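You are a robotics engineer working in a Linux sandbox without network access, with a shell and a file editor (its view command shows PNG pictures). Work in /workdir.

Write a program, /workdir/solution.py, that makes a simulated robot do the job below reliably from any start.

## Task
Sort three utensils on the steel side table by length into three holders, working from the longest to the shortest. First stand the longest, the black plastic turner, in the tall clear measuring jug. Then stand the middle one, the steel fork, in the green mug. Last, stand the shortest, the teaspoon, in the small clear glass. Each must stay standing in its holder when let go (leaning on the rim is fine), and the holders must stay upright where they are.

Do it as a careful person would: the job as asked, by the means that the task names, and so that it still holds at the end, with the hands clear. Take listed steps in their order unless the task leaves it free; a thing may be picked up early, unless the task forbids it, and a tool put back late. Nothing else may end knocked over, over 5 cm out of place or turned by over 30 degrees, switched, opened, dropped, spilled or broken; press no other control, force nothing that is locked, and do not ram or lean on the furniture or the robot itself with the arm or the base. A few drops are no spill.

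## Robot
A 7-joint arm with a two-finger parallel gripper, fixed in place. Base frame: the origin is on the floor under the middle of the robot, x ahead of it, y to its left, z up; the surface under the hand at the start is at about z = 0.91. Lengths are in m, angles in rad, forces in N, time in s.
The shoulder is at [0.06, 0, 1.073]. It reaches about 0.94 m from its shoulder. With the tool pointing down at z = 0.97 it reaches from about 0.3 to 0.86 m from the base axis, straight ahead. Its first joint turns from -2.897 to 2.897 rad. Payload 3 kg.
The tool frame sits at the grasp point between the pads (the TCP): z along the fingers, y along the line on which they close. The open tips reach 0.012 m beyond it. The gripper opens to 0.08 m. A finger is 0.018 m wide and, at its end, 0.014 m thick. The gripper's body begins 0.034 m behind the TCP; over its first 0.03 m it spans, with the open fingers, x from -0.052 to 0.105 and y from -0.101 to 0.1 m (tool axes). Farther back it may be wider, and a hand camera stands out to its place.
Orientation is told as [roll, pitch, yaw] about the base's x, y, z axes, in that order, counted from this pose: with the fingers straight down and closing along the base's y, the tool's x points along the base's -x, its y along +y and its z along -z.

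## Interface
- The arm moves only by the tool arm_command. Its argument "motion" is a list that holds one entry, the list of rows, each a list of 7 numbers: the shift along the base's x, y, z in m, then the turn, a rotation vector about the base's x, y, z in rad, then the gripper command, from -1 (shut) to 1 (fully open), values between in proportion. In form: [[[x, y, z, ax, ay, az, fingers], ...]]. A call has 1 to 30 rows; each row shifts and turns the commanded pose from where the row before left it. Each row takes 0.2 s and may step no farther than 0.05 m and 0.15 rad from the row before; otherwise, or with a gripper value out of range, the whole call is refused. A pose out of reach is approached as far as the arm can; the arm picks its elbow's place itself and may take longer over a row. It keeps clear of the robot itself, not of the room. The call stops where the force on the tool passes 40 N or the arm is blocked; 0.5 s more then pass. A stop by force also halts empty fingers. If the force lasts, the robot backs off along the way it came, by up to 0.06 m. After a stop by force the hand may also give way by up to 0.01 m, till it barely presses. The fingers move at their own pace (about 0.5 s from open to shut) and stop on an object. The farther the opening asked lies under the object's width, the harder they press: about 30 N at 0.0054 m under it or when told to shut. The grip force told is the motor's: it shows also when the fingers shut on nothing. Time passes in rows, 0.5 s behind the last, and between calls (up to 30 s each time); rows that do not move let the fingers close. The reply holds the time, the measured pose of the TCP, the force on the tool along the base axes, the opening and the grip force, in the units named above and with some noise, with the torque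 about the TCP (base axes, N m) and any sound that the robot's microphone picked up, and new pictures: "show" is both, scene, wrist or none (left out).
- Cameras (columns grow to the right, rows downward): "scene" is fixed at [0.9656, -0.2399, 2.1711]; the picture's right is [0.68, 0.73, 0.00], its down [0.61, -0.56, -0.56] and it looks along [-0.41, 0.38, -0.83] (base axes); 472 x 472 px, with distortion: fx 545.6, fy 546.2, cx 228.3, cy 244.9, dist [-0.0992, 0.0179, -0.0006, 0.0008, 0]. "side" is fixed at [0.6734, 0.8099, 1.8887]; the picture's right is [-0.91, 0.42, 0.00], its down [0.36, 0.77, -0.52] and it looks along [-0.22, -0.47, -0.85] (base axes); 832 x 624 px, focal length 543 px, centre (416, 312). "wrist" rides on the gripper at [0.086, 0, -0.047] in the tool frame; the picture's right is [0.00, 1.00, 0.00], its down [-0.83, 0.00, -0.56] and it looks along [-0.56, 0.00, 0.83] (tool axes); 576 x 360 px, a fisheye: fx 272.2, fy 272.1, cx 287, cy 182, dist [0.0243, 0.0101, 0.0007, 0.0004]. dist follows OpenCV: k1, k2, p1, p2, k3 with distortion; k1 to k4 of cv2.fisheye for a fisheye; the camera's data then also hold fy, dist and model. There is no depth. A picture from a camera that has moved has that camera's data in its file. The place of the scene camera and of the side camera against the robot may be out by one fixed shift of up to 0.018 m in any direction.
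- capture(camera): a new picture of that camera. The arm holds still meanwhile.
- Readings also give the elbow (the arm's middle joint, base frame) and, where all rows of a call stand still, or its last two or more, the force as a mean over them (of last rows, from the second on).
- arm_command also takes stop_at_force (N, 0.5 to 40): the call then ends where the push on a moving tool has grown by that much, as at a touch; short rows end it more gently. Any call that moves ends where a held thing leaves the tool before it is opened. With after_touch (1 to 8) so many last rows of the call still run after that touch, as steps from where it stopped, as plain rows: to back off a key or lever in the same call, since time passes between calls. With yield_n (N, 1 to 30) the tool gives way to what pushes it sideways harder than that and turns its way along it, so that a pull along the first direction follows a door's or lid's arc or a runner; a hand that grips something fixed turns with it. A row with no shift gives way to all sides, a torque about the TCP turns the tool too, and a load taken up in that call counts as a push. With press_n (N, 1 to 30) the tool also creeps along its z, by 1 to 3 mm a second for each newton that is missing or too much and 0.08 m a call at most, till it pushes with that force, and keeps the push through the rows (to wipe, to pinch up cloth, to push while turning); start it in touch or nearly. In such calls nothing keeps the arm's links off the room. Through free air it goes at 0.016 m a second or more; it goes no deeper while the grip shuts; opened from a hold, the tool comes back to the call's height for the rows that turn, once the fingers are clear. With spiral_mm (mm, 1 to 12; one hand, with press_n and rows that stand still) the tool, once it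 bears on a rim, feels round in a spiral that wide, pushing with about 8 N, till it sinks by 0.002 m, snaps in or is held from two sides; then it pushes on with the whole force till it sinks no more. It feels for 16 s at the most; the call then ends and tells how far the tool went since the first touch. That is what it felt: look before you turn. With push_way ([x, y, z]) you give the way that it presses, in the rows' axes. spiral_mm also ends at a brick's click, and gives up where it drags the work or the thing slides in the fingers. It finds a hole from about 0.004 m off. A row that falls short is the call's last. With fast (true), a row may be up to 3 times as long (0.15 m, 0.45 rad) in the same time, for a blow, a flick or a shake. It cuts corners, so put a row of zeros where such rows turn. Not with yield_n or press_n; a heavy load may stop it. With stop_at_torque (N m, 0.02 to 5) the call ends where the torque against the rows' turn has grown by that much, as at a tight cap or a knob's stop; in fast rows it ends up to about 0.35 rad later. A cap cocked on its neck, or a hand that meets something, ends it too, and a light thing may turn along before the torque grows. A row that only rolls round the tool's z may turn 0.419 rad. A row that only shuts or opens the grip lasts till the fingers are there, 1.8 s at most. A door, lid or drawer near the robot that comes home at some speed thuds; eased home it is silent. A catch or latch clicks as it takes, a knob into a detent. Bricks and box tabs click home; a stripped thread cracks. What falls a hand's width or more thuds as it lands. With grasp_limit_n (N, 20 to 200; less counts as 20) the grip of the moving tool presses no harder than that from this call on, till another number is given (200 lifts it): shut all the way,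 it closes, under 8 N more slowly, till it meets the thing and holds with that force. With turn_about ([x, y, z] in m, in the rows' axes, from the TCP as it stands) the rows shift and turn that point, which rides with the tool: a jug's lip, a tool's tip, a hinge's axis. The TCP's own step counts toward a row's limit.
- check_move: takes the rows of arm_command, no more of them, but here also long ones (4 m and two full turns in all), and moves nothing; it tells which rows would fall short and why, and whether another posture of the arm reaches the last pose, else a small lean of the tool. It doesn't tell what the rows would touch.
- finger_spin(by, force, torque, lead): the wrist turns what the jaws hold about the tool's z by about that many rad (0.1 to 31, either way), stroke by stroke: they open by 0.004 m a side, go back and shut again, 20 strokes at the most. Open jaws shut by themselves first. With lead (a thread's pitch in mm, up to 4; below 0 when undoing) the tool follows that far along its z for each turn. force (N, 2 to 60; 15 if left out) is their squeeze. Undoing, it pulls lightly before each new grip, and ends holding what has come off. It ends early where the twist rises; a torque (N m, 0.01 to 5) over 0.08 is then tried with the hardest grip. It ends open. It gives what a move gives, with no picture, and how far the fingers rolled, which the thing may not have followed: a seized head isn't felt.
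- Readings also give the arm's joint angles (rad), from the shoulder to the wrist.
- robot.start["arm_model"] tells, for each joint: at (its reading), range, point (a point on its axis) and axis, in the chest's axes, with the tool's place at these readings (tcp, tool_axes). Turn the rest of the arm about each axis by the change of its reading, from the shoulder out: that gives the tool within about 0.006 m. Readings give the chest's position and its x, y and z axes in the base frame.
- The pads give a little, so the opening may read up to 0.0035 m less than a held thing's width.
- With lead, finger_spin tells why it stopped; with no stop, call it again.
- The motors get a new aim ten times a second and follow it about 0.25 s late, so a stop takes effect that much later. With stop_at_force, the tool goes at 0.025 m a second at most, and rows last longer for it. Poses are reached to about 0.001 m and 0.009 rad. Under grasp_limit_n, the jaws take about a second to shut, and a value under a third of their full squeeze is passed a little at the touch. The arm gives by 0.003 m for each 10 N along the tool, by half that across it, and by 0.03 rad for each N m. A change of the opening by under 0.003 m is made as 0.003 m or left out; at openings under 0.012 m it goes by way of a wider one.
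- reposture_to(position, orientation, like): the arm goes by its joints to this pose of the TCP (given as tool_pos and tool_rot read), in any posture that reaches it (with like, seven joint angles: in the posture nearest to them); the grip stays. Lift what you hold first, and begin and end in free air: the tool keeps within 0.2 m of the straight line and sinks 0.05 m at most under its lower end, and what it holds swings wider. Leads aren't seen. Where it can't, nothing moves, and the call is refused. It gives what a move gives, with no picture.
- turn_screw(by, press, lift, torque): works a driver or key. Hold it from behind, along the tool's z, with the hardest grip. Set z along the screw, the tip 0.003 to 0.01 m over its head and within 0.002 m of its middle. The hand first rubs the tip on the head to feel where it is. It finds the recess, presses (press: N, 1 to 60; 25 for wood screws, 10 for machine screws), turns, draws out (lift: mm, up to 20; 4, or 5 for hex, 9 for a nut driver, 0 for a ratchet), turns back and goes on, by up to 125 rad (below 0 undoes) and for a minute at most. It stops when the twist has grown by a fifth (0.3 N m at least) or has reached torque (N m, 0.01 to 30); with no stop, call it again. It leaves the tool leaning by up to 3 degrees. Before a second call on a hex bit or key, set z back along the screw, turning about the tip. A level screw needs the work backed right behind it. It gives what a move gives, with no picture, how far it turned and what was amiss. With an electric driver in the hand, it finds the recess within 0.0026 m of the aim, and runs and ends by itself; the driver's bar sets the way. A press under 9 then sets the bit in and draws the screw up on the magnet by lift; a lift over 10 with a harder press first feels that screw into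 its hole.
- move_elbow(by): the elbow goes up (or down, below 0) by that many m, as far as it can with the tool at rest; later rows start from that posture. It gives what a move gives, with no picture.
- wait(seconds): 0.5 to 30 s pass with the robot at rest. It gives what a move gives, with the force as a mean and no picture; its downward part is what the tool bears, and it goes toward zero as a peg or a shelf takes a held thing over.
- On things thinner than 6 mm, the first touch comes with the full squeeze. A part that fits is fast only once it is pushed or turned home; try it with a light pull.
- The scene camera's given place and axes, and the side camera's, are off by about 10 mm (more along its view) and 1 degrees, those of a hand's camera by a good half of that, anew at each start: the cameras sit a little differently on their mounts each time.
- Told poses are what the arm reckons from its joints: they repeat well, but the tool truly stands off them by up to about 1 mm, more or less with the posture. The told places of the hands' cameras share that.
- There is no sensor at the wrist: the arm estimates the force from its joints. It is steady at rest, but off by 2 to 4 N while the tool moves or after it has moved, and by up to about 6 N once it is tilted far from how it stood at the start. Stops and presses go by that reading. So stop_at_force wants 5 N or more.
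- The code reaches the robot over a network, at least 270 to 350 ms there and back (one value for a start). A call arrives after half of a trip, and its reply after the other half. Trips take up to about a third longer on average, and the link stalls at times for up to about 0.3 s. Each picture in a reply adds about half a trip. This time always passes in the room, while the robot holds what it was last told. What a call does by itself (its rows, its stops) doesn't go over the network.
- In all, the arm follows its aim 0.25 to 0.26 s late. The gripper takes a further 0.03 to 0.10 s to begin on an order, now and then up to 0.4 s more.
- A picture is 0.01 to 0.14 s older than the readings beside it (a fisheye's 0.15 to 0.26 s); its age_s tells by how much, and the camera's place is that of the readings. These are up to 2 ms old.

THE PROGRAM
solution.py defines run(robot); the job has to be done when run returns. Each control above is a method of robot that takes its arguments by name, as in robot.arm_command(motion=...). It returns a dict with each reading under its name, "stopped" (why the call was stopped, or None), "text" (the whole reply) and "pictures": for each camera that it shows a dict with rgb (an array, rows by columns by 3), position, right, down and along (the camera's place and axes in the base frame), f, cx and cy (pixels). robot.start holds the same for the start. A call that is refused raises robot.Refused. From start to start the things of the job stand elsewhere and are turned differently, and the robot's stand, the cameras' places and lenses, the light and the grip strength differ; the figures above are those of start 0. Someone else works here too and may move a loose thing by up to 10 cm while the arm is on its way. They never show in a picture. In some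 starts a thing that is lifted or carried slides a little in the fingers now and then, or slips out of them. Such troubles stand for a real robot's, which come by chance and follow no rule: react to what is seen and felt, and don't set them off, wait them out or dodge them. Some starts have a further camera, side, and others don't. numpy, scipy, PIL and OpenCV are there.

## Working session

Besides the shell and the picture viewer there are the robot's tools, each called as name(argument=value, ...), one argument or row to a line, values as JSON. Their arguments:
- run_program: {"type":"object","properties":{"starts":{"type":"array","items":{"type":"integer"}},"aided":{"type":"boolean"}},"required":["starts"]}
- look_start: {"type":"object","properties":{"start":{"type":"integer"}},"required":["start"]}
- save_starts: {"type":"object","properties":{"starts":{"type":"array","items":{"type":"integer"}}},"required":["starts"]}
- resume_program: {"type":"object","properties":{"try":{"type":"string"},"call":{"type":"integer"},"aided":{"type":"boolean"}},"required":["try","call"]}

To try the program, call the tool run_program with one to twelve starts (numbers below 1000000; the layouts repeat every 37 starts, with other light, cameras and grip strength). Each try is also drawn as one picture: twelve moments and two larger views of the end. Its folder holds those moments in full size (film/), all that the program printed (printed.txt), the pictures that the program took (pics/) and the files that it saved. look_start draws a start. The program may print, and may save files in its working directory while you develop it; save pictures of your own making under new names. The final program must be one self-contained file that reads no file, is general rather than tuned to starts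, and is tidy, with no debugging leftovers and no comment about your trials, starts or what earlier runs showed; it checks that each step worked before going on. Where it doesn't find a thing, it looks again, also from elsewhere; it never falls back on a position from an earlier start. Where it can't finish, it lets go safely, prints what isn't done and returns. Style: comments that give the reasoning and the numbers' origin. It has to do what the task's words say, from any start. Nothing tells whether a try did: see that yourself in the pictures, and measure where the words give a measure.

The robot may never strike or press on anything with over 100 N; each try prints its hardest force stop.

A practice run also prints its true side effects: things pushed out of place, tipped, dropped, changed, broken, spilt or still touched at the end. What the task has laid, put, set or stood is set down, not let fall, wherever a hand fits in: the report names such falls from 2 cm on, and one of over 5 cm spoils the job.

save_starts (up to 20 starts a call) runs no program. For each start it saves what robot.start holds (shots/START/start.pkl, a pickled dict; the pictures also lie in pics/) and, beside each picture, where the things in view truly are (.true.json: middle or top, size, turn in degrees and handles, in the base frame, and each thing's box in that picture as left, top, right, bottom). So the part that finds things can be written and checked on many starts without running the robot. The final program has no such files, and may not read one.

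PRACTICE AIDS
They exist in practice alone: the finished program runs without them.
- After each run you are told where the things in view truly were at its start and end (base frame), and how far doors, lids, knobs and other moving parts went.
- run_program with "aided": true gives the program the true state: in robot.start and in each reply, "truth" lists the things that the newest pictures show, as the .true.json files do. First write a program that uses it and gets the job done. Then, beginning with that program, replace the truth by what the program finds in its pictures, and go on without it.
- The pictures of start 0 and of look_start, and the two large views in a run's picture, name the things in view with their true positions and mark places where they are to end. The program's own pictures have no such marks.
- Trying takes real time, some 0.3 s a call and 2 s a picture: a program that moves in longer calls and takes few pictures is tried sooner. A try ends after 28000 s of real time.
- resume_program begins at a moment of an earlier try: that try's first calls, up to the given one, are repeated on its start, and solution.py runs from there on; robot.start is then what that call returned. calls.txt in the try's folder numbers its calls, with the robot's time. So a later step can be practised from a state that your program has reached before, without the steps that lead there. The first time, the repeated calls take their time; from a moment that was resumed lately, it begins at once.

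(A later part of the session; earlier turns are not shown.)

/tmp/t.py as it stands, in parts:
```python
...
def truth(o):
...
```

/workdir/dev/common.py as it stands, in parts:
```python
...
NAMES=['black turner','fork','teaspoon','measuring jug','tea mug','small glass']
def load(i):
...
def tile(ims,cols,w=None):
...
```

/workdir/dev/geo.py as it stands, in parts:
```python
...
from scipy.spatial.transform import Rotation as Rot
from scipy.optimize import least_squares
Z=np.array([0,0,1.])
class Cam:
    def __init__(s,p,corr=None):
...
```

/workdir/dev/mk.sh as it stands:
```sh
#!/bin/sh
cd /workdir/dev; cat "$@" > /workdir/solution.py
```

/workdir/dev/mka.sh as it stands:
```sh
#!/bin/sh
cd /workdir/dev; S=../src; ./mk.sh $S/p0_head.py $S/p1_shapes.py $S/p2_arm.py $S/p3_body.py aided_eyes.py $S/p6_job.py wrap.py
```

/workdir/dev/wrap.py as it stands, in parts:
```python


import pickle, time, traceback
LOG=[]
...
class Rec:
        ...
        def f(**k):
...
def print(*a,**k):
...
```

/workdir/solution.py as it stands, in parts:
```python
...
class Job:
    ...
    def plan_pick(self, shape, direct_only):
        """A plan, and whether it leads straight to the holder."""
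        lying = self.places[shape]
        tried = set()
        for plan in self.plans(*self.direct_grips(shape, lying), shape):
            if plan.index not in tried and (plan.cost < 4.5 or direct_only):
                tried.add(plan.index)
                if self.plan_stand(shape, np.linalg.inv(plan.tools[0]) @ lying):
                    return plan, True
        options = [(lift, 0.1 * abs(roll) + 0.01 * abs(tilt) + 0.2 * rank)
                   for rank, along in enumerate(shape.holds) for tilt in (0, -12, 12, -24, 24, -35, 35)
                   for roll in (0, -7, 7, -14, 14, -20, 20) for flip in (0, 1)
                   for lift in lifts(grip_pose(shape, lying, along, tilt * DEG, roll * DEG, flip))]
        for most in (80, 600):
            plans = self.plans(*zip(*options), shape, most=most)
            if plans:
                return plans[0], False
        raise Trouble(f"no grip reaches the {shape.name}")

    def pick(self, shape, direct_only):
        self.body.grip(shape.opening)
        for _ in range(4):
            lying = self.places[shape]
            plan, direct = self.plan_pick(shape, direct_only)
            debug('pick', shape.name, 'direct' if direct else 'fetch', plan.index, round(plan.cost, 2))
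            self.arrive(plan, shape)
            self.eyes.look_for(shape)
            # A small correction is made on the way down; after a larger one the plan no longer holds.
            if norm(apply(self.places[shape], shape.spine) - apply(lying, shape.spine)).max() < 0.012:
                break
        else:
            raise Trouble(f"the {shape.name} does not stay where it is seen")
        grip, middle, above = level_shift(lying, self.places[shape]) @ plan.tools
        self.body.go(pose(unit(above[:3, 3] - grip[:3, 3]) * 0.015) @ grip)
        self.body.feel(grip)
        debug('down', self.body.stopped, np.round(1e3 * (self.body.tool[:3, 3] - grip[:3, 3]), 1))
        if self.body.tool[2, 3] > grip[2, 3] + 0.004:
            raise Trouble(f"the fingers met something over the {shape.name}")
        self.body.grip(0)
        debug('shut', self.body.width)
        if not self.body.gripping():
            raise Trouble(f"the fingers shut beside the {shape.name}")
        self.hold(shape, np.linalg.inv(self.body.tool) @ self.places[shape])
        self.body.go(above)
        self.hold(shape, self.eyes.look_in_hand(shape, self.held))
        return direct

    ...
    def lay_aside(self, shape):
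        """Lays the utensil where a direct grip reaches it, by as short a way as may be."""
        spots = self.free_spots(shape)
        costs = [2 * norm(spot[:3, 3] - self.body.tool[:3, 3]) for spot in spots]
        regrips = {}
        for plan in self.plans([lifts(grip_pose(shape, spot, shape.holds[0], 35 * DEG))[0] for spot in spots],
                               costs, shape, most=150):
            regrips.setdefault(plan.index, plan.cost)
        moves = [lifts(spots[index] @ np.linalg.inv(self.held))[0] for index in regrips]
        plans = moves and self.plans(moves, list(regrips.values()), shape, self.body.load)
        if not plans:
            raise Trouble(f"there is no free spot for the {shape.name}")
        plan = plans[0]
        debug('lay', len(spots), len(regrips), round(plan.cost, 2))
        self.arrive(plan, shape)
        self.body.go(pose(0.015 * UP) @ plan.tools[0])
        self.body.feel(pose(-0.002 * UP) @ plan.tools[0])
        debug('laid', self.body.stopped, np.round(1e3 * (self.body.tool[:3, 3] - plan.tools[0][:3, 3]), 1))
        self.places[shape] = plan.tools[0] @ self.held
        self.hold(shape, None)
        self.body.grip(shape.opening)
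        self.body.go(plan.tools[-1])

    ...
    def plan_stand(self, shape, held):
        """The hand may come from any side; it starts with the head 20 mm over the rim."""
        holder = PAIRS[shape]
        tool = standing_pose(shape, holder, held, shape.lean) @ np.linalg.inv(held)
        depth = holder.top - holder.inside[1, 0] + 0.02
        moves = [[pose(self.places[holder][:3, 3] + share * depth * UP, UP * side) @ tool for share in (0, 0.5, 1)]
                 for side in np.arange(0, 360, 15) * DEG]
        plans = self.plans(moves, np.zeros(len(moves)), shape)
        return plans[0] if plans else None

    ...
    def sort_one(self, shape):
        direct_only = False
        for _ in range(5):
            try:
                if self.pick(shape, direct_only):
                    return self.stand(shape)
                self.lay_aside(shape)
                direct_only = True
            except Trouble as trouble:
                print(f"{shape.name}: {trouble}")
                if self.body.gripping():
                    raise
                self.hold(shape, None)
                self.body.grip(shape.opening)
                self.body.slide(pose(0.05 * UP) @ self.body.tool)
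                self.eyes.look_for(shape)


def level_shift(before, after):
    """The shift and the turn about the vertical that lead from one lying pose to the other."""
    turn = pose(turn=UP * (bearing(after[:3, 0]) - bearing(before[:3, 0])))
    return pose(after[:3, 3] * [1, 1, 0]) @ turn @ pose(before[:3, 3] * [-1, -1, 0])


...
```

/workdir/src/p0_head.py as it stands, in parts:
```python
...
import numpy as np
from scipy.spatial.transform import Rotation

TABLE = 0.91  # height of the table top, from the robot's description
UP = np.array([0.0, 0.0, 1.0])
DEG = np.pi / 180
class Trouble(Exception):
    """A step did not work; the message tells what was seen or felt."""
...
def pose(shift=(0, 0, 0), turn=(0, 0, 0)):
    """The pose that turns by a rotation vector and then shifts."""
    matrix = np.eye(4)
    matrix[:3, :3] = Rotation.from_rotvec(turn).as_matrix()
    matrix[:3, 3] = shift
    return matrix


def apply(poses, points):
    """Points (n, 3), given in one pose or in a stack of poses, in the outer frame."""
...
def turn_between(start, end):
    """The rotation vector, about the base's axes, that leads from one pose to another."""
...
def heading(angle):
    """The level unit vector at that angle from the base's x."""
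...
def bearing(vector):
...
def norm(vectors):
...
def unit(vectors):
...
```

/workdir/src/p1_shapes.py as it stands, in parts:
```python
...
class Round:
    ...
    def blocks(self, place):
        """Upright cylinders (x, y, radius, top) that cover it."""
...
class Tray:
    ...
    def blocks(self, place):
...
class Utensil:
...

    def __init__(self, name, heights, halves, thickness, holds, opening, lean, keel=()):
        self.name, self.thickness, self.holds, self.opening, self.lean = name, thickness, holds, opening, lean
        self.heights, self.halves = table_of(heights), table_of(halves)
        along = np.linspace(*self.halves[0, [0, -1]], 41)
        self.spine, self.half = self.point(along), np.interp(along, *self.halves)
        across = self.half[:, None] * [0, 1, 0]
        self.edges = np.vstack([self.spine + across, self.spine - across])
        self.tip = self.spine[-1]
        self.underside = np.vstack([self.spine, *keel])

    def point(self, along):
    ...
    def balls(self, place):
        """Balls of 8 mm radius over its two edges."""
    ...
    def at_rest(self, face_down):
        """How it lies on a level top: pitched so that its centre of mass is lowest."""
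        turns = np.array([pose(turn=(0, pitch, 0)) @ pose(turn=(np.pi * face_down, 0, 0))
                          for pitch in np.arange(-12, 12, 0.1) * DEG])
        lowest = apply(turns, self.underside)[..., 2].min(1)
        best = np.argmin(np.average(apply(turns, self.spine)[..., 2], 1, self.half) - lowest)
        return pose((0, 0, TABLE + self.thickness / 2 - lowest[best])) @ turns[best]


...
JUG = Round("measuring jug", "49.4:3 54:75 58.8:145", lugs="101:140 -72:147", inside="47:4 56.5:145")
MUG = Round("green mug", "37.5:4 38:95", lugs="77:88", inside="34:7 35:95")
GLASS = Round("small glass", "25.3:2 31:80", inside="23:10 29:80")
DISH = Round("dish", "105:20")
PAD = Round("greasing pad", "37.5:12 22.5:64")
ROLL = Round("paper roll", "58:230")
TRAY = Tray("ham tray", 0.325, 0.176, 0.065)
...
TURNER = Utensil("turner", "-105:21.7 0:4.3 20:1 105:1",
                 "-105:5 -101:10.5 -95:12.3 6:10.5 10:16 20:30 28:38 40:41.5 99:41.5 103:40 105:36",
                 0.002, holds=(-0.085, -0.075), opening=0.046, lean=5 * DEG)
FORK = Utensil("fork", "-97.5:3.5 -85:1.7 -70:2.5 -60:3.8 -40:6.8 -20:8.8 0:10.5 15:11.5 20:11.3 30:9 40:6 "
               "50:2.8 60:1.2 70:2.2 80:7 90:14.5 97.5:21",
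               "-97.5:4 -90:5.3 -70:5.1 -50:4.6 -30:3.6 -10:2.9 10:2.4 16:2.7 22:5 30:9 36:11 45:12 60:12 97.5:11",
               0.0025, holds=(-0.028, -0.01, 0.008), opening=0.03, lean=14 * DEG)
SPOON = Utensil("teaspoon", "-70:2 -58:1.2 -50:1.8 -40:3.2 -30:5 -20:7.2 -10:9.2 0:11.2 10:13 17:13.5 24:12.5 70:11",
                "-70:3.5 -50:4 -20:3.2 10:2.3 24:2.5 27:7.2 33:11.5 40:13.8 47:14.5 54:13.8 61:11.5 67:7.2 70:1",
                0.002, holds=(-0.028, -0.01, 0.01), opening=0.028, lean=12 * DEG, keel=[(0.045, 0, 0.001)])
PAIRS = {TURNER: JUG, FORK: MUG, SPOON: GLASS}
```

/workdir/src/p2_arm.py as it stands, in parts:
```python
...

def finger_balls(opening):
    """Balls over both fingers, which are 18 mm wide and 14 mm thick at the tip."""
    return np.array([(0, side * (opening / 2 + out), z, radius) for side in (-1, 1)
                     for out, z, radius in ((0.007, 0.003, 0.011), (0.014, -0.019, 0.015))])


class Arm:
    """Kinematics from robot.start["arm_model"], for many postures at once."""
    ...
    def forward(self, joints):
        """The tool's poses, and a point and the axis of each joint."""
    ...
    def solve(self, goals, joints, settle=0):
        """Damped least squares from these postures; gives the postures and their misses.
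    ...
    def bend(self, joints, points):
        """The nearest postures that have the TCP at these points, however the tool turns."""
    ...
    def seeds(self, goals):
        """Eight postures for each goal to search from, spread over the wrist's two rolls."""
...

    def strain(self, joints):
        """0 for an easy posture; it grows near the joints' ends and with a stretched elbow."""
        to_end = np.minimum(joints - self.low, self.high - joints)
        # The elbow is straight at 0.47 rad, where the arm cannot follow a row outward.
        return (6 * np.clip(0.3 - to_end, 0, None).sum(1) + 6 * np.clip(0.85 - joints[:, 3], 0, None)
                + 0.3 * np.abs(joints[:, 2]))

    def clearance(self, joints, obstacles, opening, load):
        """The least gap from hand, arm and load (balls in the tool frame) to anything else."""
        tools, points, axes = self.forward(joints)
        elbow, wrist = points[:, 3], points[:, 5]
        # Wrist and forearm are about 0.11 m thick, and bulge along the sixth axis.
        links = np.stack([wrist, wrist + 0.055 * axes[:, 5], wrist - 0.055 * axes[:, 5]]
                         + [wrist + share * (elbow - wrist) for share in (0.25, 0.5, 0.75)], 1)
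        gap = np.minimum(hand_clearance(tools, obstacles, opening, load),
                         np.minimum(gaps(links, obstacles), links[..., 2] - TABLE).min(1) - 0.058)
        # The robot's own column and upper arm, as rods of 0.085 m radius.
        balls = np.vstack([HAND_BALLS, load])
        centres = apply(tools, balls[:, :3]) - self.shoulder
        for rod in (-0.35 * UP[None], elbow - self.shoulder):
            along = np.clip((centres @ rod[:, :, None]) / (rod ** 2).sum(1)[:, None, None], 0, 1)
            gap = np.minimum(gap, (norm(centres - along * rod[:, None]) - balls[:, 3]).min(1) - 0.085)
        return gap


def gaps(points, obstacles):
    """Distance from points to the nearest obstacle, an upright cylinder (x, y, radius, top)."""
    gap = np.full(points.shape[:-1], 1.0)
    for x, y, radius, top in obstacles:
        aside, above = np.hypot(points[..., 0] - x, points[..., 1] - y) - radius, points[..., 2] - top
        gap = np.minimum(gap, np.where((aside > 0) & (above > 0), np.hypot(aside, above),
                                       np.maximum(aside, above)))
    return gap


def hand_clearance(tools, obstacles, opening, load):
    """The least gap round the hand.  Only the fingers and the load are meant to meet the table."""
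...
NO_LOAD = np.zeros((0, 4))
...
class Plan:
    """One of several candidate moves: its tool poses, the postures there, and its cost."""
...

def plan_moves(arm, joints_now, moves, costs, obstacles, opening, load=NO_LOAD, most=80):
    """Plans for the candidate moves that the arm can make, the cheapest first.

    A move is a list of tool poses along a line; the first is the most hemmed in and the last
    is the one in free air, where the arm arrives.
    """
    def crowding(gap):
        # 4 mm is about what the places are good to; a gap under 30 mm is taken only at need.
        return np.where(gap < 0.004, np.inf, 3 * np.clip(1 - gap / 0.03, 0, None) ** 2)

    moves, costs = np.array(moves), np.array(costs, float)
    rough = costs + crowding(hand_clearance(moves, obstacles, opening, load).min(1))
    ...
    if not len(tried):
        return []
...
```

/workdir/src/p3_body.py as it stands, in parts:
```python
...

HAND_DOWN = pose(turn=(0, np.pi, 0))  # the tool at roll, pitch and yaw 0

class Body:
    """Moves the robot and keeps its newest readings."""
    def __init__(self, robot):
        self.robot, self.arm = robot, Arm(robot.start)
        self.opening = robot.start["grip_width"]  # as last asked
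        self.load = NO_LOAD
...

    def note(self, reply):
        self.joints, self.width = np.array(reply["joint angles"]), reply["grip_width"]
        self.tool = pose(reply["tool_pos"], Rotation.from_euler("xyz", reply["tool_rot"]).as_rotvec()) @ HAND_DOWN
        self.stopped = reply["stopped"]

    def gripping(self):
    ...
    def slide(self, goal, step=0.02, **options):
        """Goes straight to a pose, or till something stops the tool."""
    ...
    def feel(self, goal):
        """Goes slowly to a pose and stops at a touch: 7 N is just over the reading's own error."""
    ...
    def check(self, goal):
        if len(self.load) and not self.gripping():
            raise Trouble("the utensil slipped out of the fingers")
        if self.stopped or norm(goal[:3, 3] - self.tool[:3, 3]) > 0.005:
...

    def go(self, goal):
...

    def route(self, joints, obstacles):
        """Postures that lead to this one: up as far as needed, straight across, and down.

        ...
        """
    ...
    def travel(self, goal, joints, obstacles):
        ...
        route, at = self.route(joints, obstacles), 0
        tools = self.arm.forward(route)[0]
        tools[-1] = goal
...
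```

View /workdir/dev/a.png

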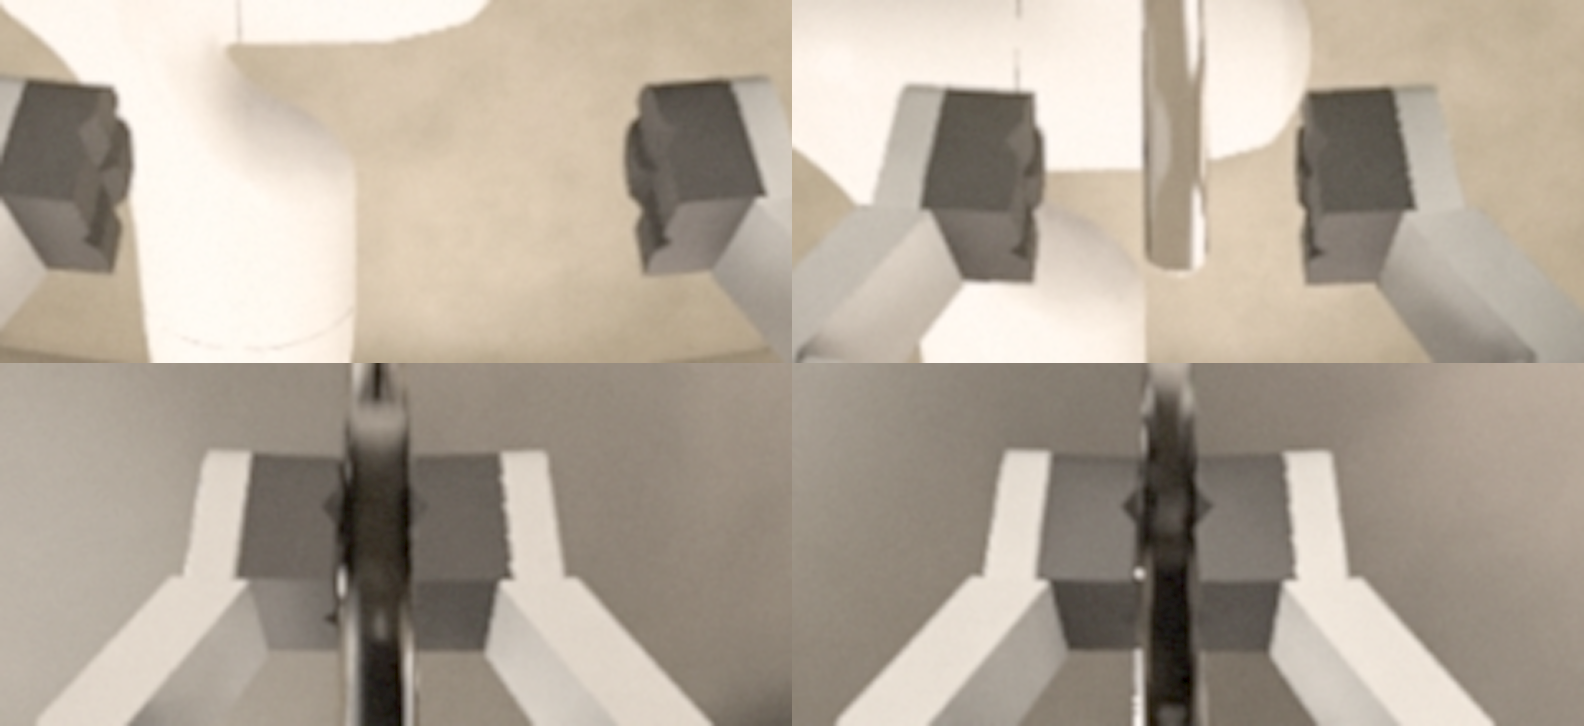

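```bash
cd /workdir/src; python - <<'E'
s=open('p0_head.py').read()
s=s.replace("from scipy.spatial.transform import Rotation","from scipy.optimize import least_squares\nfrom scipy.spatial import ConvexHull\nfrom scipy.spatial.transform import Rotation")
s=s.replace('''    """The pose that turns by a rotation vector and then shifts."""
    matrix = np.eye(4)
    matrix[:3, :3] = Rotation.from_rotvec(turn).as_matrix()
    matrix[:3, 3] = shift
    return matrix
''','''    """The pose that turns by a rotation vector and then shifts; stacks of either give a stack."""
    shift, turn = np.broadcast_arrays(np.array(shift, float), np.array(turn, float))
    matrix = np.tile(np.eye(4), (*shift.shape[:-1], 1, 1))
    matrix[..., :3, :3] = Rotation.from_rotvec(turn.reshape(-1, 3).copy()).as_matrix().reshape(*shift.shape, 3)
    matrix[..., :3, 3] = shift
    return matrix


def about(axis, angle):
    """The turn, or the stack of turns, about "x", "y" or "z"."""
    return pose(turn=np.multiply.outer(angle, np.eye(3)["xyz".index(axis)]))


def combinations(*choices):
    """One array for each list of choices, which together run through every combination."""
    return np.array(list(itertools.product(*choices)), float).T
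''')
open('p0_head.py','w').write(s)

s=open('p1_shapes.py').read()
s=s.replace('''        turns = np.array([pose(turn=(0, pitch, 0)) @ pose(turn=(np.pi * face_down, 0, 0))
                          for pitch in np.arange(-12, 12, 0.1) * DEG])
''','''        turns = about("y", np.arange(-12, 12, 0.1) * DEG) @ about("x", np.pi * face_down)
''')
s=s.replace("holds, opening, lean, keel=()):","holds, leans, keel=()):").replace("self.holds, self.opening, self.lean = name, thickness, holds, opening, lean","self.holds, self.leans = name, thickness, holds, leans")
s=s.replace("holds=(-0.085, -0.075), opening=0.046, lean=5 * DEG","holds=(-0.085, -0.06, -0.035, -0.01), leans=(5, 10)")
s=s.replace("holds=(-0.028, -0.01, 0.008), opening=0.03, lean=14 * DEG","holds=(-0.028, -0.01, 0.008, -0.05, -0.08, 0.048), leans=(14, 22)")
s=s.replace("holds=(-0.028, -0.01, 0.01), opening=0.028, lean=12 * DEG","holds=(-0.028, -0.01, 0.01, -0.045, 0.047), leans=(12, 20)")
open('p1_shapes.py','w').write(s)

s=open('p2_arm.py').read()
a=s.index("def plan_moves(")
s=s[:a]+'''def plan_moves(arm, joints_now, moves, costs, obstacles, opening, load=NO_LOAD, most=60):
    """Plans for the candidate moves that the arm can make, the cheapest first.

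    A move is a list of tool poses along a line; the first is the most hemmed in and the last
    is the one in free air, where the arm arrives.
    """
    def crowding(gap):
        # 4 mm is about what the places are good to; a gap under 30 mm is taken only at need.
        return np.where(gap < 0.004, np.inf, 3 * np.clip(1 - gap / 0.03, 0, None) ** 2)

    # The costly search for postures is spent on the moves that look best without it.
    rough = costs + arm.overreach(moves).max(1)
    tried = np.flatnonzero(np.isfinite(rough))
    rough[tried] += crowding(hand_clearance(moves[tried], obstacles, opening, load).min(1))
    tried = np.argsort(rough)[:min(most, np.isfinite(rough).sum())]
    if not len(tried):
        return []
    joints = arm.seeds(moves[tried, 0])
    tried, joints = np.repeat(tried, joints.shape[1]), joints.reshape(-1, 7)
    postures, strain, gap = [], 0, 1
    for key in range(moves.shape[1]):
        joints, miss = arm.solve(moves[tried, key], joints, settle=0 if key else 25)
        postures.append(joints)
        strain = np.maximum(strain, np.where((miss < 5e-4) & (joints[:, 3] > 0.56), arm.strain(joints), np.inf))
        gap = np.minimum(gap, arm.clearance(joints, obstacles, opening, load))
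    total = costs[tried] + strain + crowding(gap) + 0.1 * np.abs(joints - joints_now).sum(1)
    postures, plans = np.stack(postures, 1), {}
    for k in np.argsort(total)[:np.isfinite(total).sum()]:
        plans.setdefault(tried[k], Plan(tried[k], moves[tried[k]], postures[k], total[k]))
    return list(plans.values())
'''
s=s.replace('''    def strain(self, joints):''','''    def overreach(self, tools):
        """A guess at the elbow's strain from the wrist's distance alone; infinite out of reach."""
        # The wrist lies 0.2075 m behind the TCP and 0.088 m off the tool's axis, to any side;
        # the straight arm holds it 0.719 m from the shoulder.
        shoulder = apply(np.linalg.inv(tools), self.shoulder[None])[..., 0, :]
        distance = np.hypot(norm(shoulder[..., :2]) - 0.088, shoulder[..., 2] + 0.2075)
        return np.where(distance > 0.719, np.inf, np.clip((distance - 0.70) / 0.01, 0, None))

    def strain(self, joints):''')
s=s.replace('''        gap = np.minimum(hand_clearance(tools, obstacles, opening, load),
                         np.minimum(gaps(links, obstacles), links[..., 2] - TABLE).min(1) - 0.058)''','''        obstacles = [*obstacles, MAST]
        gap = np.minimum(hand_clearance(tools, obstacles, opening, load),
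                         np.minimum(gaps(links, obstacles), links[..., 2] - TABLE).min(1) - 0.058)''')
s=s.replace("for share in (0.25, 0.5, 0.75)]","for share in (0.25, 0.5, 0.75, 1)]")
s=s.replace('''def finger_balls(''','''MAST = (-0.17, 0.16, 0.04, 3.0)  # the pole on the robot's own stand: x, y, radius, top


def finger_balls(''')
s=s.replace('''    gap = np.full(points.shape[:-1], 1.0)
    for x, y, radius, top in obstacles:
        aside, above = np.hypot(points[..., 0] - x, points[..., 1] - y) - radius, points[..., 2] - top
        gap = np.minimum(gap, np.where((aside > 0) & (above > 0), np.hypot(aside, above),
                                       np.maximum(aside, above)))
    return gap
''','''    gap = np.full(points.shape[:-1], 1.0)
    for x, y, radius, top in obstacles:
        aside, above = np.sqrt((points[..., 0] - x) ** 2 + (points[..., 1] - y) ** 2) - radius, points[..., 2] - top
        gap = np.minimum(gap, np.where((aside > 0) & (above > 0), np.sqrt(aside ** 2 + above ** 2),
                                       np.maximum(aside, above)))
    return gap
''')
open('p2_arm.py','w').write(s)

s=open('p3_body.py').read()
a=s.index("    def route("); b=s.index("        tools = self.arm.forward(route)[0]")
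s=s[:a]+'''    def route(self, joints, obstacles, risk):
        """Postures that lead to this one, as low and as straight as the room allows.

        The joints give the hand's turn on the way, and the TCP is held to a line that may rise
        and bow.  A load is led where `risk` tells that it would land best if it slipped.
        """
        ends = np.array([self.joints, joints])
        start, end = self.arm.forward(ends)[0][:, :3, 3]
        rise, bow = combinations((0, 0.03, 0.06, 0.1, 0.15, 0.2, 0.27), (0, -0.06, 0.06, -0.14, 0.14))[..., None, None]
        share = np.linspace(0, 1, 33)[:, None]
        across = np.clip((share - rise / 2) / (1 - rise), 0, 1)  # a high way starts and ends straight up
        hump = np.minimum(1, 4 * np.minimum(share, 1 - share))
        points = (start + across * (end - start) + rise * hump * UP
                  + bow * np.sin(np.pi * across) * heading(bearing(end - start) + np.pi / 2))
        radial = (points - self.arm.shoulder) * [1, 1, 0]
        points += hump * unit(radial) * np.clip(0.33 - norm(radial), 0, None)[..., None]  # round the column
        routes = self.arm.bend((ends[0] + across * (ends[1] - ends[0])).reshape(-1, 7), points.reshape(-1, 3))
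        gap = self.arm.clearance(routes, obstacles, self.opening, self.load).reshape(len(points), -1)
        # Ask for 30 mm of room, but near either end for little more than it has itself.
        need = np.minimum(0.03, (gap[0, [0, -1]] - 0.003 + 0.15 * np.hstack([share, 1 - share])).min(1))
        lack = np.clip(need - gap, 0, None).max(1)
        cost = 40 * lack + (rise + np.abs(bow)).ravel()
        if len(self.load):
            middles = apply(self.arm.forward(routes)[0], self.load[:, :3].mean(0)[None])[:, 0]
            cost += risk(middles).reshape(len(points), -1).mean(1)
        best = cost.argmin()
        debug('route', rise.ravel()[best], bow.ravel()[best], round(lack[best], 3), round(gap[best].min(), 3))
        if lack[best] > 0.015:
            raise Trouble("there is no clear way for the arm")
        return routes.reshape(len(points), -1, 7)[best]

    def travel(self, goal, joints, obstacles, risk):
        """Follows a route in hops so short that the joints' straight way stays within 8 mm of it."""
        route, at = self.route(joints, obstacles, risk), 0
'''+s[b:]
s=s.replace("HAND_DOWN = pose(turn=(0, np.pi, 0))",'HAND_DOWN = about("y", np.pi)')
open('p3_body.py','w').write(s)
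E
cat > p6_job.py <<'E'


# ---------------------------------------------------------------- grips and stands

def grips(shape, lying, along, tilt, roll=0, skew=0, flip=0):
    """Tool poses on a lying utensil, the openings to come down with, and a cost for each.

    `tilt` points the fingers toward the head, `roll` leans the hand to a side and `skew` turns
    it about the vertical, all in degrees.  Unflipped, the camera is on the head's side.
    """
    along, tilt, roll, skew, flip = np.broadcast_arrays(along, tilt, roll, skew, flip)
    tools = (pose(apply(lying, shape.point(along))) @ about("z", bearing(lying[:3, 0]) + skew * DEG)
             @ about("x", roll * DEG) @ about("y", -tilt * DEG) @ about("x", np.pi) @ about("z", np.pi * flip))
    # 7 mm to spare on each side; a wider opening would lift a rolled hand too far off the table.
    openings = 2 * np.interp(along, *shape.halves) + 0.014 + 0.018 * np.abs(np.tan(skew * DEG))
    corner = np.stack([np.full_like(openings, 0.009), openings / 2 + 0.012, np.full_like(openings, 0.012)], 1)
    tools[:, 2, 3] = np.maximum(tools[:, 2, 3], TABLE + (np.abs(tools[:, 2, :3]) * corner).sum(1))
    # The bite is the pad's area beyond the handle's line: from 40 mm2 on it holds well.
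    line = apply(np.linalg.inv(tools) @ lying, shape.point(along[:, None] + np.linspace(-0.02, 0.02, 41)))
    bite = 1e3 * (np.clip(0.012 - line[..., 2], 0, 0.012) * (np.abs(line[..., 0]) < 0.009)).sum(1)
    costs = np.where(bite < 8, np.inf, np.clip(40 / (bite + 1) - 1, 0, None))
    return tools, openings, costs + 0.08 * np.abs(roll) + 0.05 * np.abs(skew)


def lifts(tools, drawn_back=0):
    """Moves 80 mm off the table; drawn back along the fingers, they spare some reach."""
    ways = unit(UP - np.reshape(drawn_back, (-1, 1)) * tools[:, :3, 2])
    return pose(ways[:, None] * np.array([[0], [0.04], [0.08]])) @ tools[:, None]


def standing_tool(shape, held, lean):
    """The tool as it stands the utensil in its holder at the origin, leaning away from the hand to x."""
    holder = PAIRS[shape]
    spine = apply(held, shape.spine)
    shaft = unit(spine[norm(spine).argmin()] - spine[-1])
    across = unit(np.cross(shaft, UP))
    tool = np.eye(4)
    tool[:3, :3] = about("y", lean * DEG)[:3, :3] @ [np.cross(across, shaft), across, shaft]
    edges = apply(tool @ held, shape.edges)
    radii, heights = holder.inside
    edges += (heights[0] + shape.thickness / 2 - edges[:, 2].min()) * UP - edges[-1] * [1, 1, 0]
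    # It goes in straight down, so it is put where its edges have the most room at the end.
    inside = edges[edges[:, 2] < holder.top]
    shifts = combinations(np.linspace(-0.04, 0.02, 61), np.linspace(-0.05, 0.05, 101), [0]).T
    room = (np.interp(inside[:, 2], heights, radii) - norm((inside + shifts[:, None])[..., :2])).min(1)
    return pose(edges[-1] - apply(tool @ held, shape.edges)[-1] + shifts[room.argmax()]) @ tool


def level_shift(before, after):
    """The shift and the turn about the vertical that lead from one lying pose to the other."""
    turn = about("z", bearing(after[:3, 0]) - bearing(before[:3, 0]))
    return pose(after[:3, 3] * [1, 1, 0]) @ turn @ pose(before[:3, 3] * [-1, -1, 0])


def apart(shape, one, other):
    return norm(apply(one, shape.spine) - apply(other, shape.spine)).max()


# ---------------------------------------------------------------- the job

class Job:
    def __init__(self, robot):
        self.body = Body(robot)
        self.eyes = Eyes(self.body)
        self.places = self.eyes.places
        self.in_hand, self.held = None, None  # a utensil, and its pose in the tool's frame
        self.hull = None
        self.misses = []  # where the fingers shut in vain, as poses in the utensil's frame

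    def obstacles(self, but=None):
        if self.hull is None:
            return [(0, 0, 2, TABLE + 0.27)]  # till the table is surveyed, keep over its tallest thing
        return [block for shape, place in self.places.items() if shape not in (but, self.in_hand)
                for block in shape.blocks(place)]

    def inland(self, points):
        """How far points lie inside the polygon of the things found, where the table is sure to be."""
        return -(points[..., :2] @ self.hull[:, :2].T + self.hull[:, 2]).max(-1)

    def risk(self, points):
        """About 1 where a load that slips would land on another thing or near the table's edge."""
        over = gaps(points * [1, 1, 0], self.obstacles())
        return np.clip(1 - over / 0.05, 0, 1) + np.clip(1 - self.inland(points) / 0.06, 0, 3)

    def plans(self, moves, costs, but=None, opening=0.03, load=NO_LOAD, most=60):
        return plan_moves(self.body.arm, self.body.joints, moves, costs, self.obstacles(but), opening, load, most)

    def arrive(self, plan):
        self.body.travel(plan.tools[-1], plan.joints[-1], self.obstacles(), self.risk)

    def hold(self, shape=None, held=None):
        self.in_hand, self.held = shape, held
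        self.body.load = shape.balls(held) if shape else NO_LOAD

    # -------------------------------- looking

    def look_at(self, target, distances, slopes, headings=np.arange(0, 360, 30), sides=(0,), then=None):
        """A picture of a place from the handiest of these viewpoints, or None if none is in reach.

        Slopes count down from level and headings from the way out from the robot, in degrees.
        `sides` puts the place beside a held utensil, and `then` is the posture wanted next.
        """
        distance, slope, turn, side = combinations(distances, slopes, headings, sides)
        # The camera looks along x with its picture upside down, and 10 degrees past the place,
        # which centres that in the part of the picture that the fingers leave free.
        cameras = (pose(target) @ about("z", bearing(target - self.body.arm.shoulder) + turn * DEG)
                   @ about("y", slope * DEG) @ pose(distance[:, None] * [-1, 0, 0])
                   @ about("y", -10 * DEG) @ about("z", side * DEG) @ pose(turn=np.full(3, 2 * np.pi / 27 ** 0.5)))
        tools = cameras @ np.linalg.inv(self.eyes.mount)
        costs = 2 * norm(tools[:, :3, 3] - self.body.tool[:3, 3])
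        if self.in_hand:
            costs += self.risk((tools @ self.held)[:, :3, 3])
        if then is not None:
            costs += 0.5 * norm(turn_between(tools, then))
        plans = self.plans(tools[:, None], costs, opening=self.body.opening, load=self.body.load, most=30)
        if not plans:
            debug('no view', np.round(target, 2), distances, headings)
            return None
        self.arrive(plans[0])
        return self.eyes.look()

    def survey(self):
        """Sweeps round the robot till all is found, then looks from the sides to correct the camera."""
        shoulder = self.body.arm.shoulder * [1, 1, 0] + TABLE * UP
        ways = list(np.arange(-75, 76, 30) * DEG)
        for count in range(len(ways)):
            if count >= 3 and not self.eyes.missing():
                break
            seen = [place[:3, 3] for place in self.places.values()] or [self.body.tool[:3, 3]]
            way = min(ways, key=lambda way: abs(way - bearing(np.mean(seen, 0) - shoulder)))
            ways.remove(way)
            self.look_at(shoulder + 0.5 * heading(way), [0.5], [70, 78], headings=[-15, 0, 15])
            self.eyes.map_things()
        self.fence()
        middle = np.mean([self.places[shape][:3, 3] for shape in (*PAIRS, *PAIRS.values()) if shape in self.places], 0)
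        out = unit((middle - shoulder) * [1, 1, 0])
        for turn, shift in ((-75, 0.12), (0, 0), (75, -0.12), (180, 0)):
            self.look_at(middle + shift * np.cross(UP, out) + (0.15 * (turn == 0)) * out, [0.38], [68, 80, 92],
                         headings=[turn - 15, turn, turn + 15])
        self.eyes.map_things()
        self.fence()

    def fence(self):
        self.hull = ConvexHull([place[:2, 3] for place in self.places.values()]).equations

    def find(self, shape):
        """Looks for a thing that is not where it was, from ever more viewpoints."""
        target = self.places[shape][:3, 3] * [1, 1, 0] + TABLE * UP
        views = []
        for distances, headings in (([0.3, 0.36], np.arange(-30, 31, 15)), ([0.3, 0.36], [-90, -60, 60, 90])):
            views.append(self.look_at(target, distances, [55, 68, 80, 92], headings))
        if not self.eyes.search(shape, views):
            raise Trouble(f"the {shape.name} is nowhere to be seen")

    # -------------------------------- picking up and laying down

    def plan_grips(self, shape, lying, *choices, extra=lambda *options: 0, most=60):
        *options, drawn_back = combinations(*choices, (0, 1))
        tools, openings, costs = grips(shape, lying, *options)
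        for miss in self.misses:
            tried = lying @ miss
            costs += (norm(tools[:, :3, 3] - tried[:3, 3]) < 0.005) & (norm(turn_between(tools, tried)) < 0.15)
        plans = self.plans(lifts(tools, drawn_back), costs + extra(*options), shape, np.median(openings), most=most)
        return [(plan, openings[plan.index]) for plan in plans]

    def direct_grips(self, shape, lying):
        """Grips from which the utensil can be stood; the more the hand leans, the higher it stays then."""
        for plan, opening in self.plan_grips(shape, lying, shape.holds[:1], (35, 27, 18, 9, 0),
                                             extra=lambda along, tilt: 0.05 * (35 - tilt))[:6]:
            if self.plan_stand(shape, np.linalg.inv(plan.tools[0]) @ lying):
                return plan, opening
        return None

    def plan_pick(self, shape):
        lying = self.places[shape]
        direct = self.direct_grips(shape, lying)
        if direct and direct[0].cost < 3.5:
            return direct
        tilts = (0, -12, 12, -24, 24, -35, 35)
        for rolls, skews, most in (((0, -7, 7), (0,), 60), ((0, -7, 7, -14, 14, -20, 20), (0, -25, 25), 300)):
            fetches = self.plan_grips(shape, lying, shape.holds, tilts, rolls, skews, (0, 1), most=most,
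                                      extra=lambda along, tilt, *_: 3 + 0.005 * np.abs(tilt))
            best = min(fetches[:1] + [direct] * bool(direct), key=lambda option: option[0].cost, default=None)
            if best and best[0].cost < 5.5:
                break
        if not best:
            raise Trouble(f"no grip reaches the {shape.name}")
        return best

    def pick(self, shape):
        planned = self.places[shape]
        plan, opening = self.plan_pick(shape)
        debug('pick', shape.name, plan.index, round(plan.cost, 2), np.round((np.linalg.inv(planned) @ plan.tools[0])[:3, 2:].T, 3).tolist())
        self.body.grip(opening)
        self.arrive(plan)
        grip, _, above = plan.tools
        # Look from 80 mm and again from 25 mm up, since the utensil may be moved as the hand comes.
        for share in (0.3, 0):
            if not self.eyes.follow(shape, self.eyes.look()):
                raise Trouble(f"the {shape.name} is not where it was")
            if apart(shape, planned, self.places[shape]) > 0.012:
                return  # the plan no longer holds
            grip, _, above = level_shift(planned, self.places[shape]) @ plan.tools
            if share:
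                self.body.go(pose(share * (above - grip)[:3, 3]) @ grip)
        # Where the table sets the depth, the tips feel for it.
        self.body.feel(pose(-0.0015 * UP) @ grip)
        debug('down', self.body.stopped, np.round(1e3 * (self.body.tool[:3, 3] - grip[:3, 3]), 1))
        miss = np.linalg.inv(self.places[shape]) @ grip
        if self.body.tool[2, 3] > grip[2, 3] + 0.004:
            self.misses.append(miss)
            raise Trouble(f"the fingers met something over the {shape.name}")
        self.body.grip(0)
        debug('shut', self.body.width)
        if not self.body.gripping():
            self.misses.append(miss)
            raise Trouble(f"the fingers shut beside the {shape.name}")
        # The pads centre the handle between them and turn it their way.
        held = np.linalg.inv(self.body.tool) @ self.places[shape]
        way = held[:3, 0]
        held = pose(turn=np.cross(way, unit(way * [1, 0, 1]))) @ held
        spine = apply(held, shape.spine)
        self.hold(shape, pose(spine[norm(spine).argmin()] * [0, -1, 0]) @ held)
        self.body.go(above)

    def lay_aside(self):
        """Lays the utensil on a free spot of the table where a direct grip reaches it."""
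        shape, lying = self.in_hand, self.places[self.in_hand]
        radius, angle, turn = combinations(np.arange(0.36, 0.75, 0.04), np.arange(-90, 91, 5) * DEG,
                                           np.arange(-100, 101, 20) * DEG)
        spots = (pose(self.body.arm.shoulder * [1, 1, 0] + radius[:, None] * heading(angle)) @ about("z", angle + turn)
                 @ shape.at_rest(face_down=lying[2, 2] < 0))
        spots = spots[self.inland(apply(spots, shape.spine[[0, -1]])).min(1) > 0]
        spots = spots[gaps(apply(spots, shape.edges[::3]), self.obstacles()).min(1) > 0.02]
        lays = lifts(spots @ np.linalg.inv(self.held))
        costs = (2 * norm(spots[:, :3, 3] - self.body.tool[:3, 3]) + 0.5 * self.risk(spots[:, :3, 3])
                 + 0.2 * norm(turn_between(self.body.tool, lays[:, 0])))
        tools, _, grip_costs = grips(shape, shape.at_rest(lying[2, 2] < 0), np.full(5, shape.holds[0]), np.array((35, 27, 18, 9, 0)))
        regrip = np.linalg.inv(shape.at_rest(lying[2, 2] < 0)) @ tools[np.argmin(grip_costs + 0.45 * np.arange(5))]
        costs += np.where(hand_clearance(lays[:, 0], self.obstacles(), 0.03, NO_LOAD) > 0.012, 0, np.inf)
        costs += self.body.arm.overreach(lays).max(1)
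        regrips = self.plans(lifts(spots @ regrip), costs, most=120)
        plans = regrips and self.plans(lays[[plan.index for plan in regrips]],
                                       np.array([plan.cost for plan in regrips]), load=self.body.load)
        if not plans:
            raise Trouble(f"there is no free spot for the {shape.name}")
        down, _, above = plans[0].tools
        debug('lay', len(spots), len(regrips), round(plans[0].cost, 2))
        self.arrive(plans[0])
        self.body.go(pose(0.025 * UP) @ down)
        self.body.feel(pose(-0.002 * UP) @ down)
        debug('laid', self.body.stopped, np.round(1e3 * (self.body.tool[:3, 3] - down[:3, 3]), 1))
        self.places[shape] = down @ self.held
        self.let_go()
        self.body.go(above)

    def let_go(self):
        self.hold()
        self.body.grip(min(self.body.width + 0.016, 0.08))

    # -------------------------------- standing

    def plan_stand(self, shape, held):
        """The hand may come from any side; it starts with the head 20 mm over the rim."""
        holder = PAIRS[shape]
        if held[0, 0] < 0.5 or (np.linalg.inv(held)[0, 3] > shape.holds[0] + 0.012):
            return None
        sides = np.arange(0, 360, 15) * DEG
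        rises = np.outer([0, 0.5, 1], (holder.top - holder.inside[1, 0] + 0.02) * UP)
        for lean in shape.leans:
            moves = pose(self.places[holder][:3, 3] + rises) @ (about("z", sides) @ standing_tool(shape, held, lean))[:, None]
            plans = self.plans(moves, np.zeros(len(sides)), shape)
            if plans and plans[0].cost < 4:
                break
        return plans[0] if plans else None

    def check_hold(self, view):
        """Measures how the utensil now sits in the fingers, and tells how far it has slid."""
        shape, before = self.in_hand, self.held
        held = self.eyes.in_hand(shape, before, view)
        self.hold(shape, held)
        return apart(shape, before, held)

    def stand(self, plan):
        shape, holder = self.in_hand, PAIRS[self.in_hand]
        # From over the holder the camera does not see it, so it is checked on the way there.
        view = self.look_at(self.places[holder][:3, 3] + holder.top / 2 * UP, [0.22, 0.29], [40, 55],
                            np.arange(0, 360, 20), sides=(-22, 22), then=plan.tools[-1])
        if view:
            if not self.eyes.follow(holder, view):
                self.find(holder)
            self.check_hold(view)
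        for _ in range(3):
            plan = self.plan_stand(shape, self.held)
            if not plan:
                return
            debug('stand', shape.name, plan.index, round(plan.cost, 2))
            self.arrive(plan)
            if self.check_hold(self.eyes.look()) < 0.004:
                break
        down, halfway, above = plan.tools
        self.body.feel(halfway)
        self.body.check(halfway)
        self.eyes.follow(holder, self.eyes.look())
        self.body.feel(pose(-0.002 * UP) @ down)
        debug('in', self.body.stopped, np.round(1e3 * (self.body.tool[:3, 3] - down[:3, 3]), 1), self.body.width)
        self.eyes.follow(holder, self.eyes.look())
        if not self.body.gripping():
            raise Trouble("the utensil slipped out of the fingers")
        self.places[shape] = self.body.tool @ self.held
        self.let_go()
        self.body.go(pose(0.07 * unit(UP - down[:3, 2])) @ self.body.tool)
        self.eyes.stands(shape, [self.eyes.look(), self.look_at(self.places[holder][:3, 3] + holder.top * UP, [0.25], [45, 60, 75])])

    def sort_one(self, shape):
        for _ in range(16):
            try:
                if self.eyes.standing(shape):
                    return
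                if not self.in_hand:
                    self.pick(shape)
                elif plan := self.plan_stand(shape, self.held):
                    self.stand(plan)
                else:
                    self.lay_aside()
            except Trouble as trouble:
                print(f"{shape.name}: {trouble}")
                if self.body.gripping():
                    raise
                if self.in_hand:
                    self.places[shape] = pose((self.body.tool @ self.held)[:3, 3] * [1, 1, 0]) @ shape.at_rest(False)
                self.let_go()
                self.body.slide(pose(0.05 * UP) @ self.body.tool)
                self.find(shape)
        raise Trouble('gave up')


def run(robot):
    job = Job(robot)
    job.survey()
    for shape in PAIRS:
        job.sort_one(shape)
E
cat > ../dev/aided_eyes.py <<'E'


TRUE={'black turner':TURNER,'fork':FORK,'teaspoon':SPOON,'measuring jug':JUG,'tea mug':MUG,'small glass':GLASS}
def true_place(t):
    sh=TRUE[t['name']]; yaw=t['yaw']*DEG; c=np.array(t['centre'])*[1,1,0]
    if isinstance(sh,Round): return pose(c+TABLE*UP+{JUG:-.0145,MUG:-.019,GLASS:0}[sh]*heading(yaw),UP*yaw)
    if t['centre'][2]>.96 and 40<t['tilt']<140:
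        pitch=np.arcsin(min(1,(t['foot_top_z'][1]-t['foot_top_z'][0])/(2*sh.tip[0])))
        return pose(t['centre'])@about('z',yaw+np.pi*(sh is TURNER))@about('y',pitch)@pose((0,0,-.01))
    if sh is TURNER:
        P=pose(c,UP*(yaw+np.pi))
        if t['foot_top_z'][0]>.913: return P@pose((0,0,TABLE+.0097),(0,2*DEG,0))
        return P@sh.at_rest(t['tilt']>90)
    return pose(c,UP*yaw)@sh.at_rest(t['tilt']>90)
class Eyes:
    def __init__(s,body):
        s.body=body; s.places={}; s.truth={}; s.take(body.robot.start)
        p=body.robot.start['pictures']['wrist']; C=np.eye(4); C[:3]=np.c_[p['right'],p['down'],p['along'],p['position']]
        s.mount=np.linalg.inv(body.tool)@C
        for c in ('scene','side'): s.take(body.robot.capture(camera=c))
        F=s.truth[TURNER]; F=pose(F[:3,3]*[1,1,0]+TABLE*UP,UP*(bearing(F[:3,0])-95*DEG))@pose((-.0145,.049,0))
        s.truth.update({DISH:F,PAD:F@pose((.196,.384,0)),ROLL:F@pose((.72,-.235,0)),TRAY:F@pose((-.135,.219,0),UP*45*DEG)})
        s.cams=[C]; s.map_things()
    def take(s,o):
        for t in o['truth']:
            if t['name'] in TRUE: s.truth[TRUE[t['name']]]=true_place(t)
    def look(s):
        o=s.body.robot.capture(camera='wrist'); s.take(o); s.cams.append(s.body.tool@s.mount); return o
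    def map_things(s):
        for sh,P in s.truth.items():
            for C in s.cams:
                v=apply(np.linalg.inv(C),P[None,:3,3])[0]
                if norm(v)<.75 and abs(np.arctan2(v[0],v[2]))<.85 and -.6<np.arctan2(v[1],v[2])<.45: s.places[sh]=P
        if len(s.cams)>6: s.places.update(s.truth)
    def missing(s): return len(s.places)<10
    def follow(s,shape,view):
        ok=norm(s.truth[shape][:3,3]-s.places[shape][:3,3])<.02
        if ok: s.places[shape]=s.truth[shape]
        return ok
    def search(s,shape,views):
        for c in ('scene','side'): s.take(s.body.robot.capture(camera=c))
        s.places[shape]=s.truth[shape]; return True
    def in_hand(s,shape,held,view): return held
    def stands(s,shape,views): s.places[shape]=s.truth[shape]
    def standing(s,shape):
        P=s.places[shape]; return abs(P[2,0])>.6 and norm((P-s.places[PAIRS[shape]])[:2,3])<.06
E
cd ../dev; cat >> wrap.py <<'E'
    try:
        b=Body(robot); b.note(robot.wait(seconds=.5)); b.opening=.08; b.slide(pose(.1*UP)@b.tool)
        q=np.array([bearing(b.tool[:3,3])-.0,-.3,0,1.3,0,.6,0.]); q[0]=-1.2 if q[0]>0 else 1.2
        T=b.arm.forward(q[None])[0][0]; b.travel(T,q,[(0,0,2,TABLE+.27)],None); robot.capture(camera='wrist')
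    except Exception as e: debug('park',e)
E
./mka.sh; cat > fake.py <<'E'
# kinematic stand-in for the robot: checks the planning alone, on every layout
import sys,time,builtins
from common import *
src=open('/workdir/solution.py').read(); exec(src[:src.index('import pickle, time')])
OUT=[]
def debug(*a): OUT.append(' '.join(map(str,a)))
class Fake:
    class Refused(Exception): pass
    def __init__(s,i):
        s.start,th=load(i); s.start['truth']=[]; s.arm=Arm(s.start); s.q=s.arm.home.copy(); s.w=.08; s.n=0
        s.P={TRUE[n]:true_place(th[n]) for n in NAMES}; s.held=None
    def reply(s):
        s.n+=1; T=s.arm.forward(s.q[None])[0][0]
        if s.held: s.P[s.held[0]]=T@s.held[1]
        return {'joint angles':s.q,'grip_width':s.w,'tool_pos':T[:3,3],'tool_rot':Rotation.from_matrix((T@HAND_DOWN)[:3,:3]).as_euler('xyz'),'stopped':None}
    def capture(s,camera): return {'truth':s.P}
    def reposture_to(s,position,orientation,like):
        s.q=s.arm.solve((pose(position,Rotation.from_euler('xyz',orientation).as_rotvec())@HAND_DOWN)[None],np.array([like]))[0][0]; return s.reply()
    def arm_command(s,motion,**k):
        T=s.arm.forward(s.q[None])[0][0]; d=np.sum(motion[0],0); G=pose(turn=d[3:6])@T; G[:3,3]=T[:3,3]+d[:3]
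        s.q=s.arm.solve(G[None],s.q[None])[0][0]; w=(motion[0][-1][6]+1)*.04
        if w<1e-6:
            if not s.held:
                sh=min(PAIRS,key=lambda u:norm(apply(s.P[u],u.spine)-G[:3,3]).min()); s.held=(sh,np.linalg.inv(G)@s.P[sh])
            s.w=.007
        else:
            if s.held and abs(s.P[s.held[0]][2,0])<.5:
                sh=s.held[0]; P=s.P[sh]; s.P[sh]=pose(P[:3,3]*[1,1,0])@about('z',bearing(P[:3,0]))@sh.at_rest(False)
            s.held=None; s.w=w
        return s.reply()
def take(s,o): s.truth.update(o['truth'])
Eyes.take=take
V='-v' in sys.argv
for i in [int(a) for a in sys.argv[1:] if a!='-v']:
    OUT.clear(); f=Fake(i); t=time.time()
    try: run(f)
    except Trouble as e: OUT.append('FAIL '+str(e))
    if V: print('\n'.join(OUT))
    print(i,f.n,round(time.time()-t),' '.join({'pick':lambda w:'|'+w[1][:2]+' '+w[3],'lay':lambda w:'L'+w[3],'stand':lambda w:'S'+w[3],'no':lambda w:'noview','FAIL':' '.join,'route':lambda w:'(lack%s)'%w[3] if float(w[3])>.003 else ''}.get(o.split()[0],lambda w:'')(o.split()) for o in OUT).replace('  ',' ').replace('  ',' ').replace('  ',' '),flush=True)
E
OMP_NUM_THREADS=1 python fake.py -v 2
```

```text
route 0.0 0.0 0.0 0.089
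route 0.0 0.0 0.0 0.131
route 0.0 0.0 0.0 0.131
route 0.0 0.0 0.0 0.168
route 0.0 0.0 0.0 0.189
route 0.0 0.0 0.0 0.202
route 0.0 0.0 0.0 0.203
pick turner 0 3.46 [[0.602, -0.0, -0.799], [-0.085, 0.0, 0.018]]
route 0.0 0.0 0.0 0.062
down None [-0.  -0.  -1.5]
shut 0.007
route 0.06 0.14 0.0 0.028
stand turner 22 0.3
route 0.15 0.14 0.0 0.011
in None [-0.  0. -2.] 0.007
route 0.0 0.0 0.0 0.033
pick fork 324 4.57 [[0.572, -0.0, -0.82], [-0.05, 0.0, 0.015]]
route 0.0 0.0 0.0 0.034
down None [ 0.  -0.  -1.5]
shut 0.007
route 0.06 0.06 0.0 0.03
stand fork 8 0.12
route 0.06 -0.14 0.0 0.011
in None [-0. -0. -2.] 0.007
route 0.0 0.0 0.0 0.03
pick teaspoon 339 3.3 [[-0.002, -0.0, -1.0], [0.047, -0.0, 0.012]]
route 0.0 0.0 0.0 0.063
down None [ 0.   0.  -1.5]
shut 0.007
lay 514 76 1.11
route 0.0 0.0 0.0 0.077
laid None [ 0.  0. -2.]
pick teaspoon 0 0.5 [[0.572, -0.0, -0.82], [-0.028, 0.0, 0.015]]
route 0.0 0.0 0.0 0.058
down None [ 0.  -0.  -1.5]
shut 0.007
route 0.0 0.0 0.0 0.072
stand teaspoon 1 1.2
route 0.03 0.14 0.0 0.011
in None [-0.  0. -2.] 0.007
route 0.0 0.0 0.0 0.034
2 109 14  |tu 3.46 S0.3 |fo 4.57 S0.12 |te 3.3 L1.11 |te 0.5 S1.2 
```

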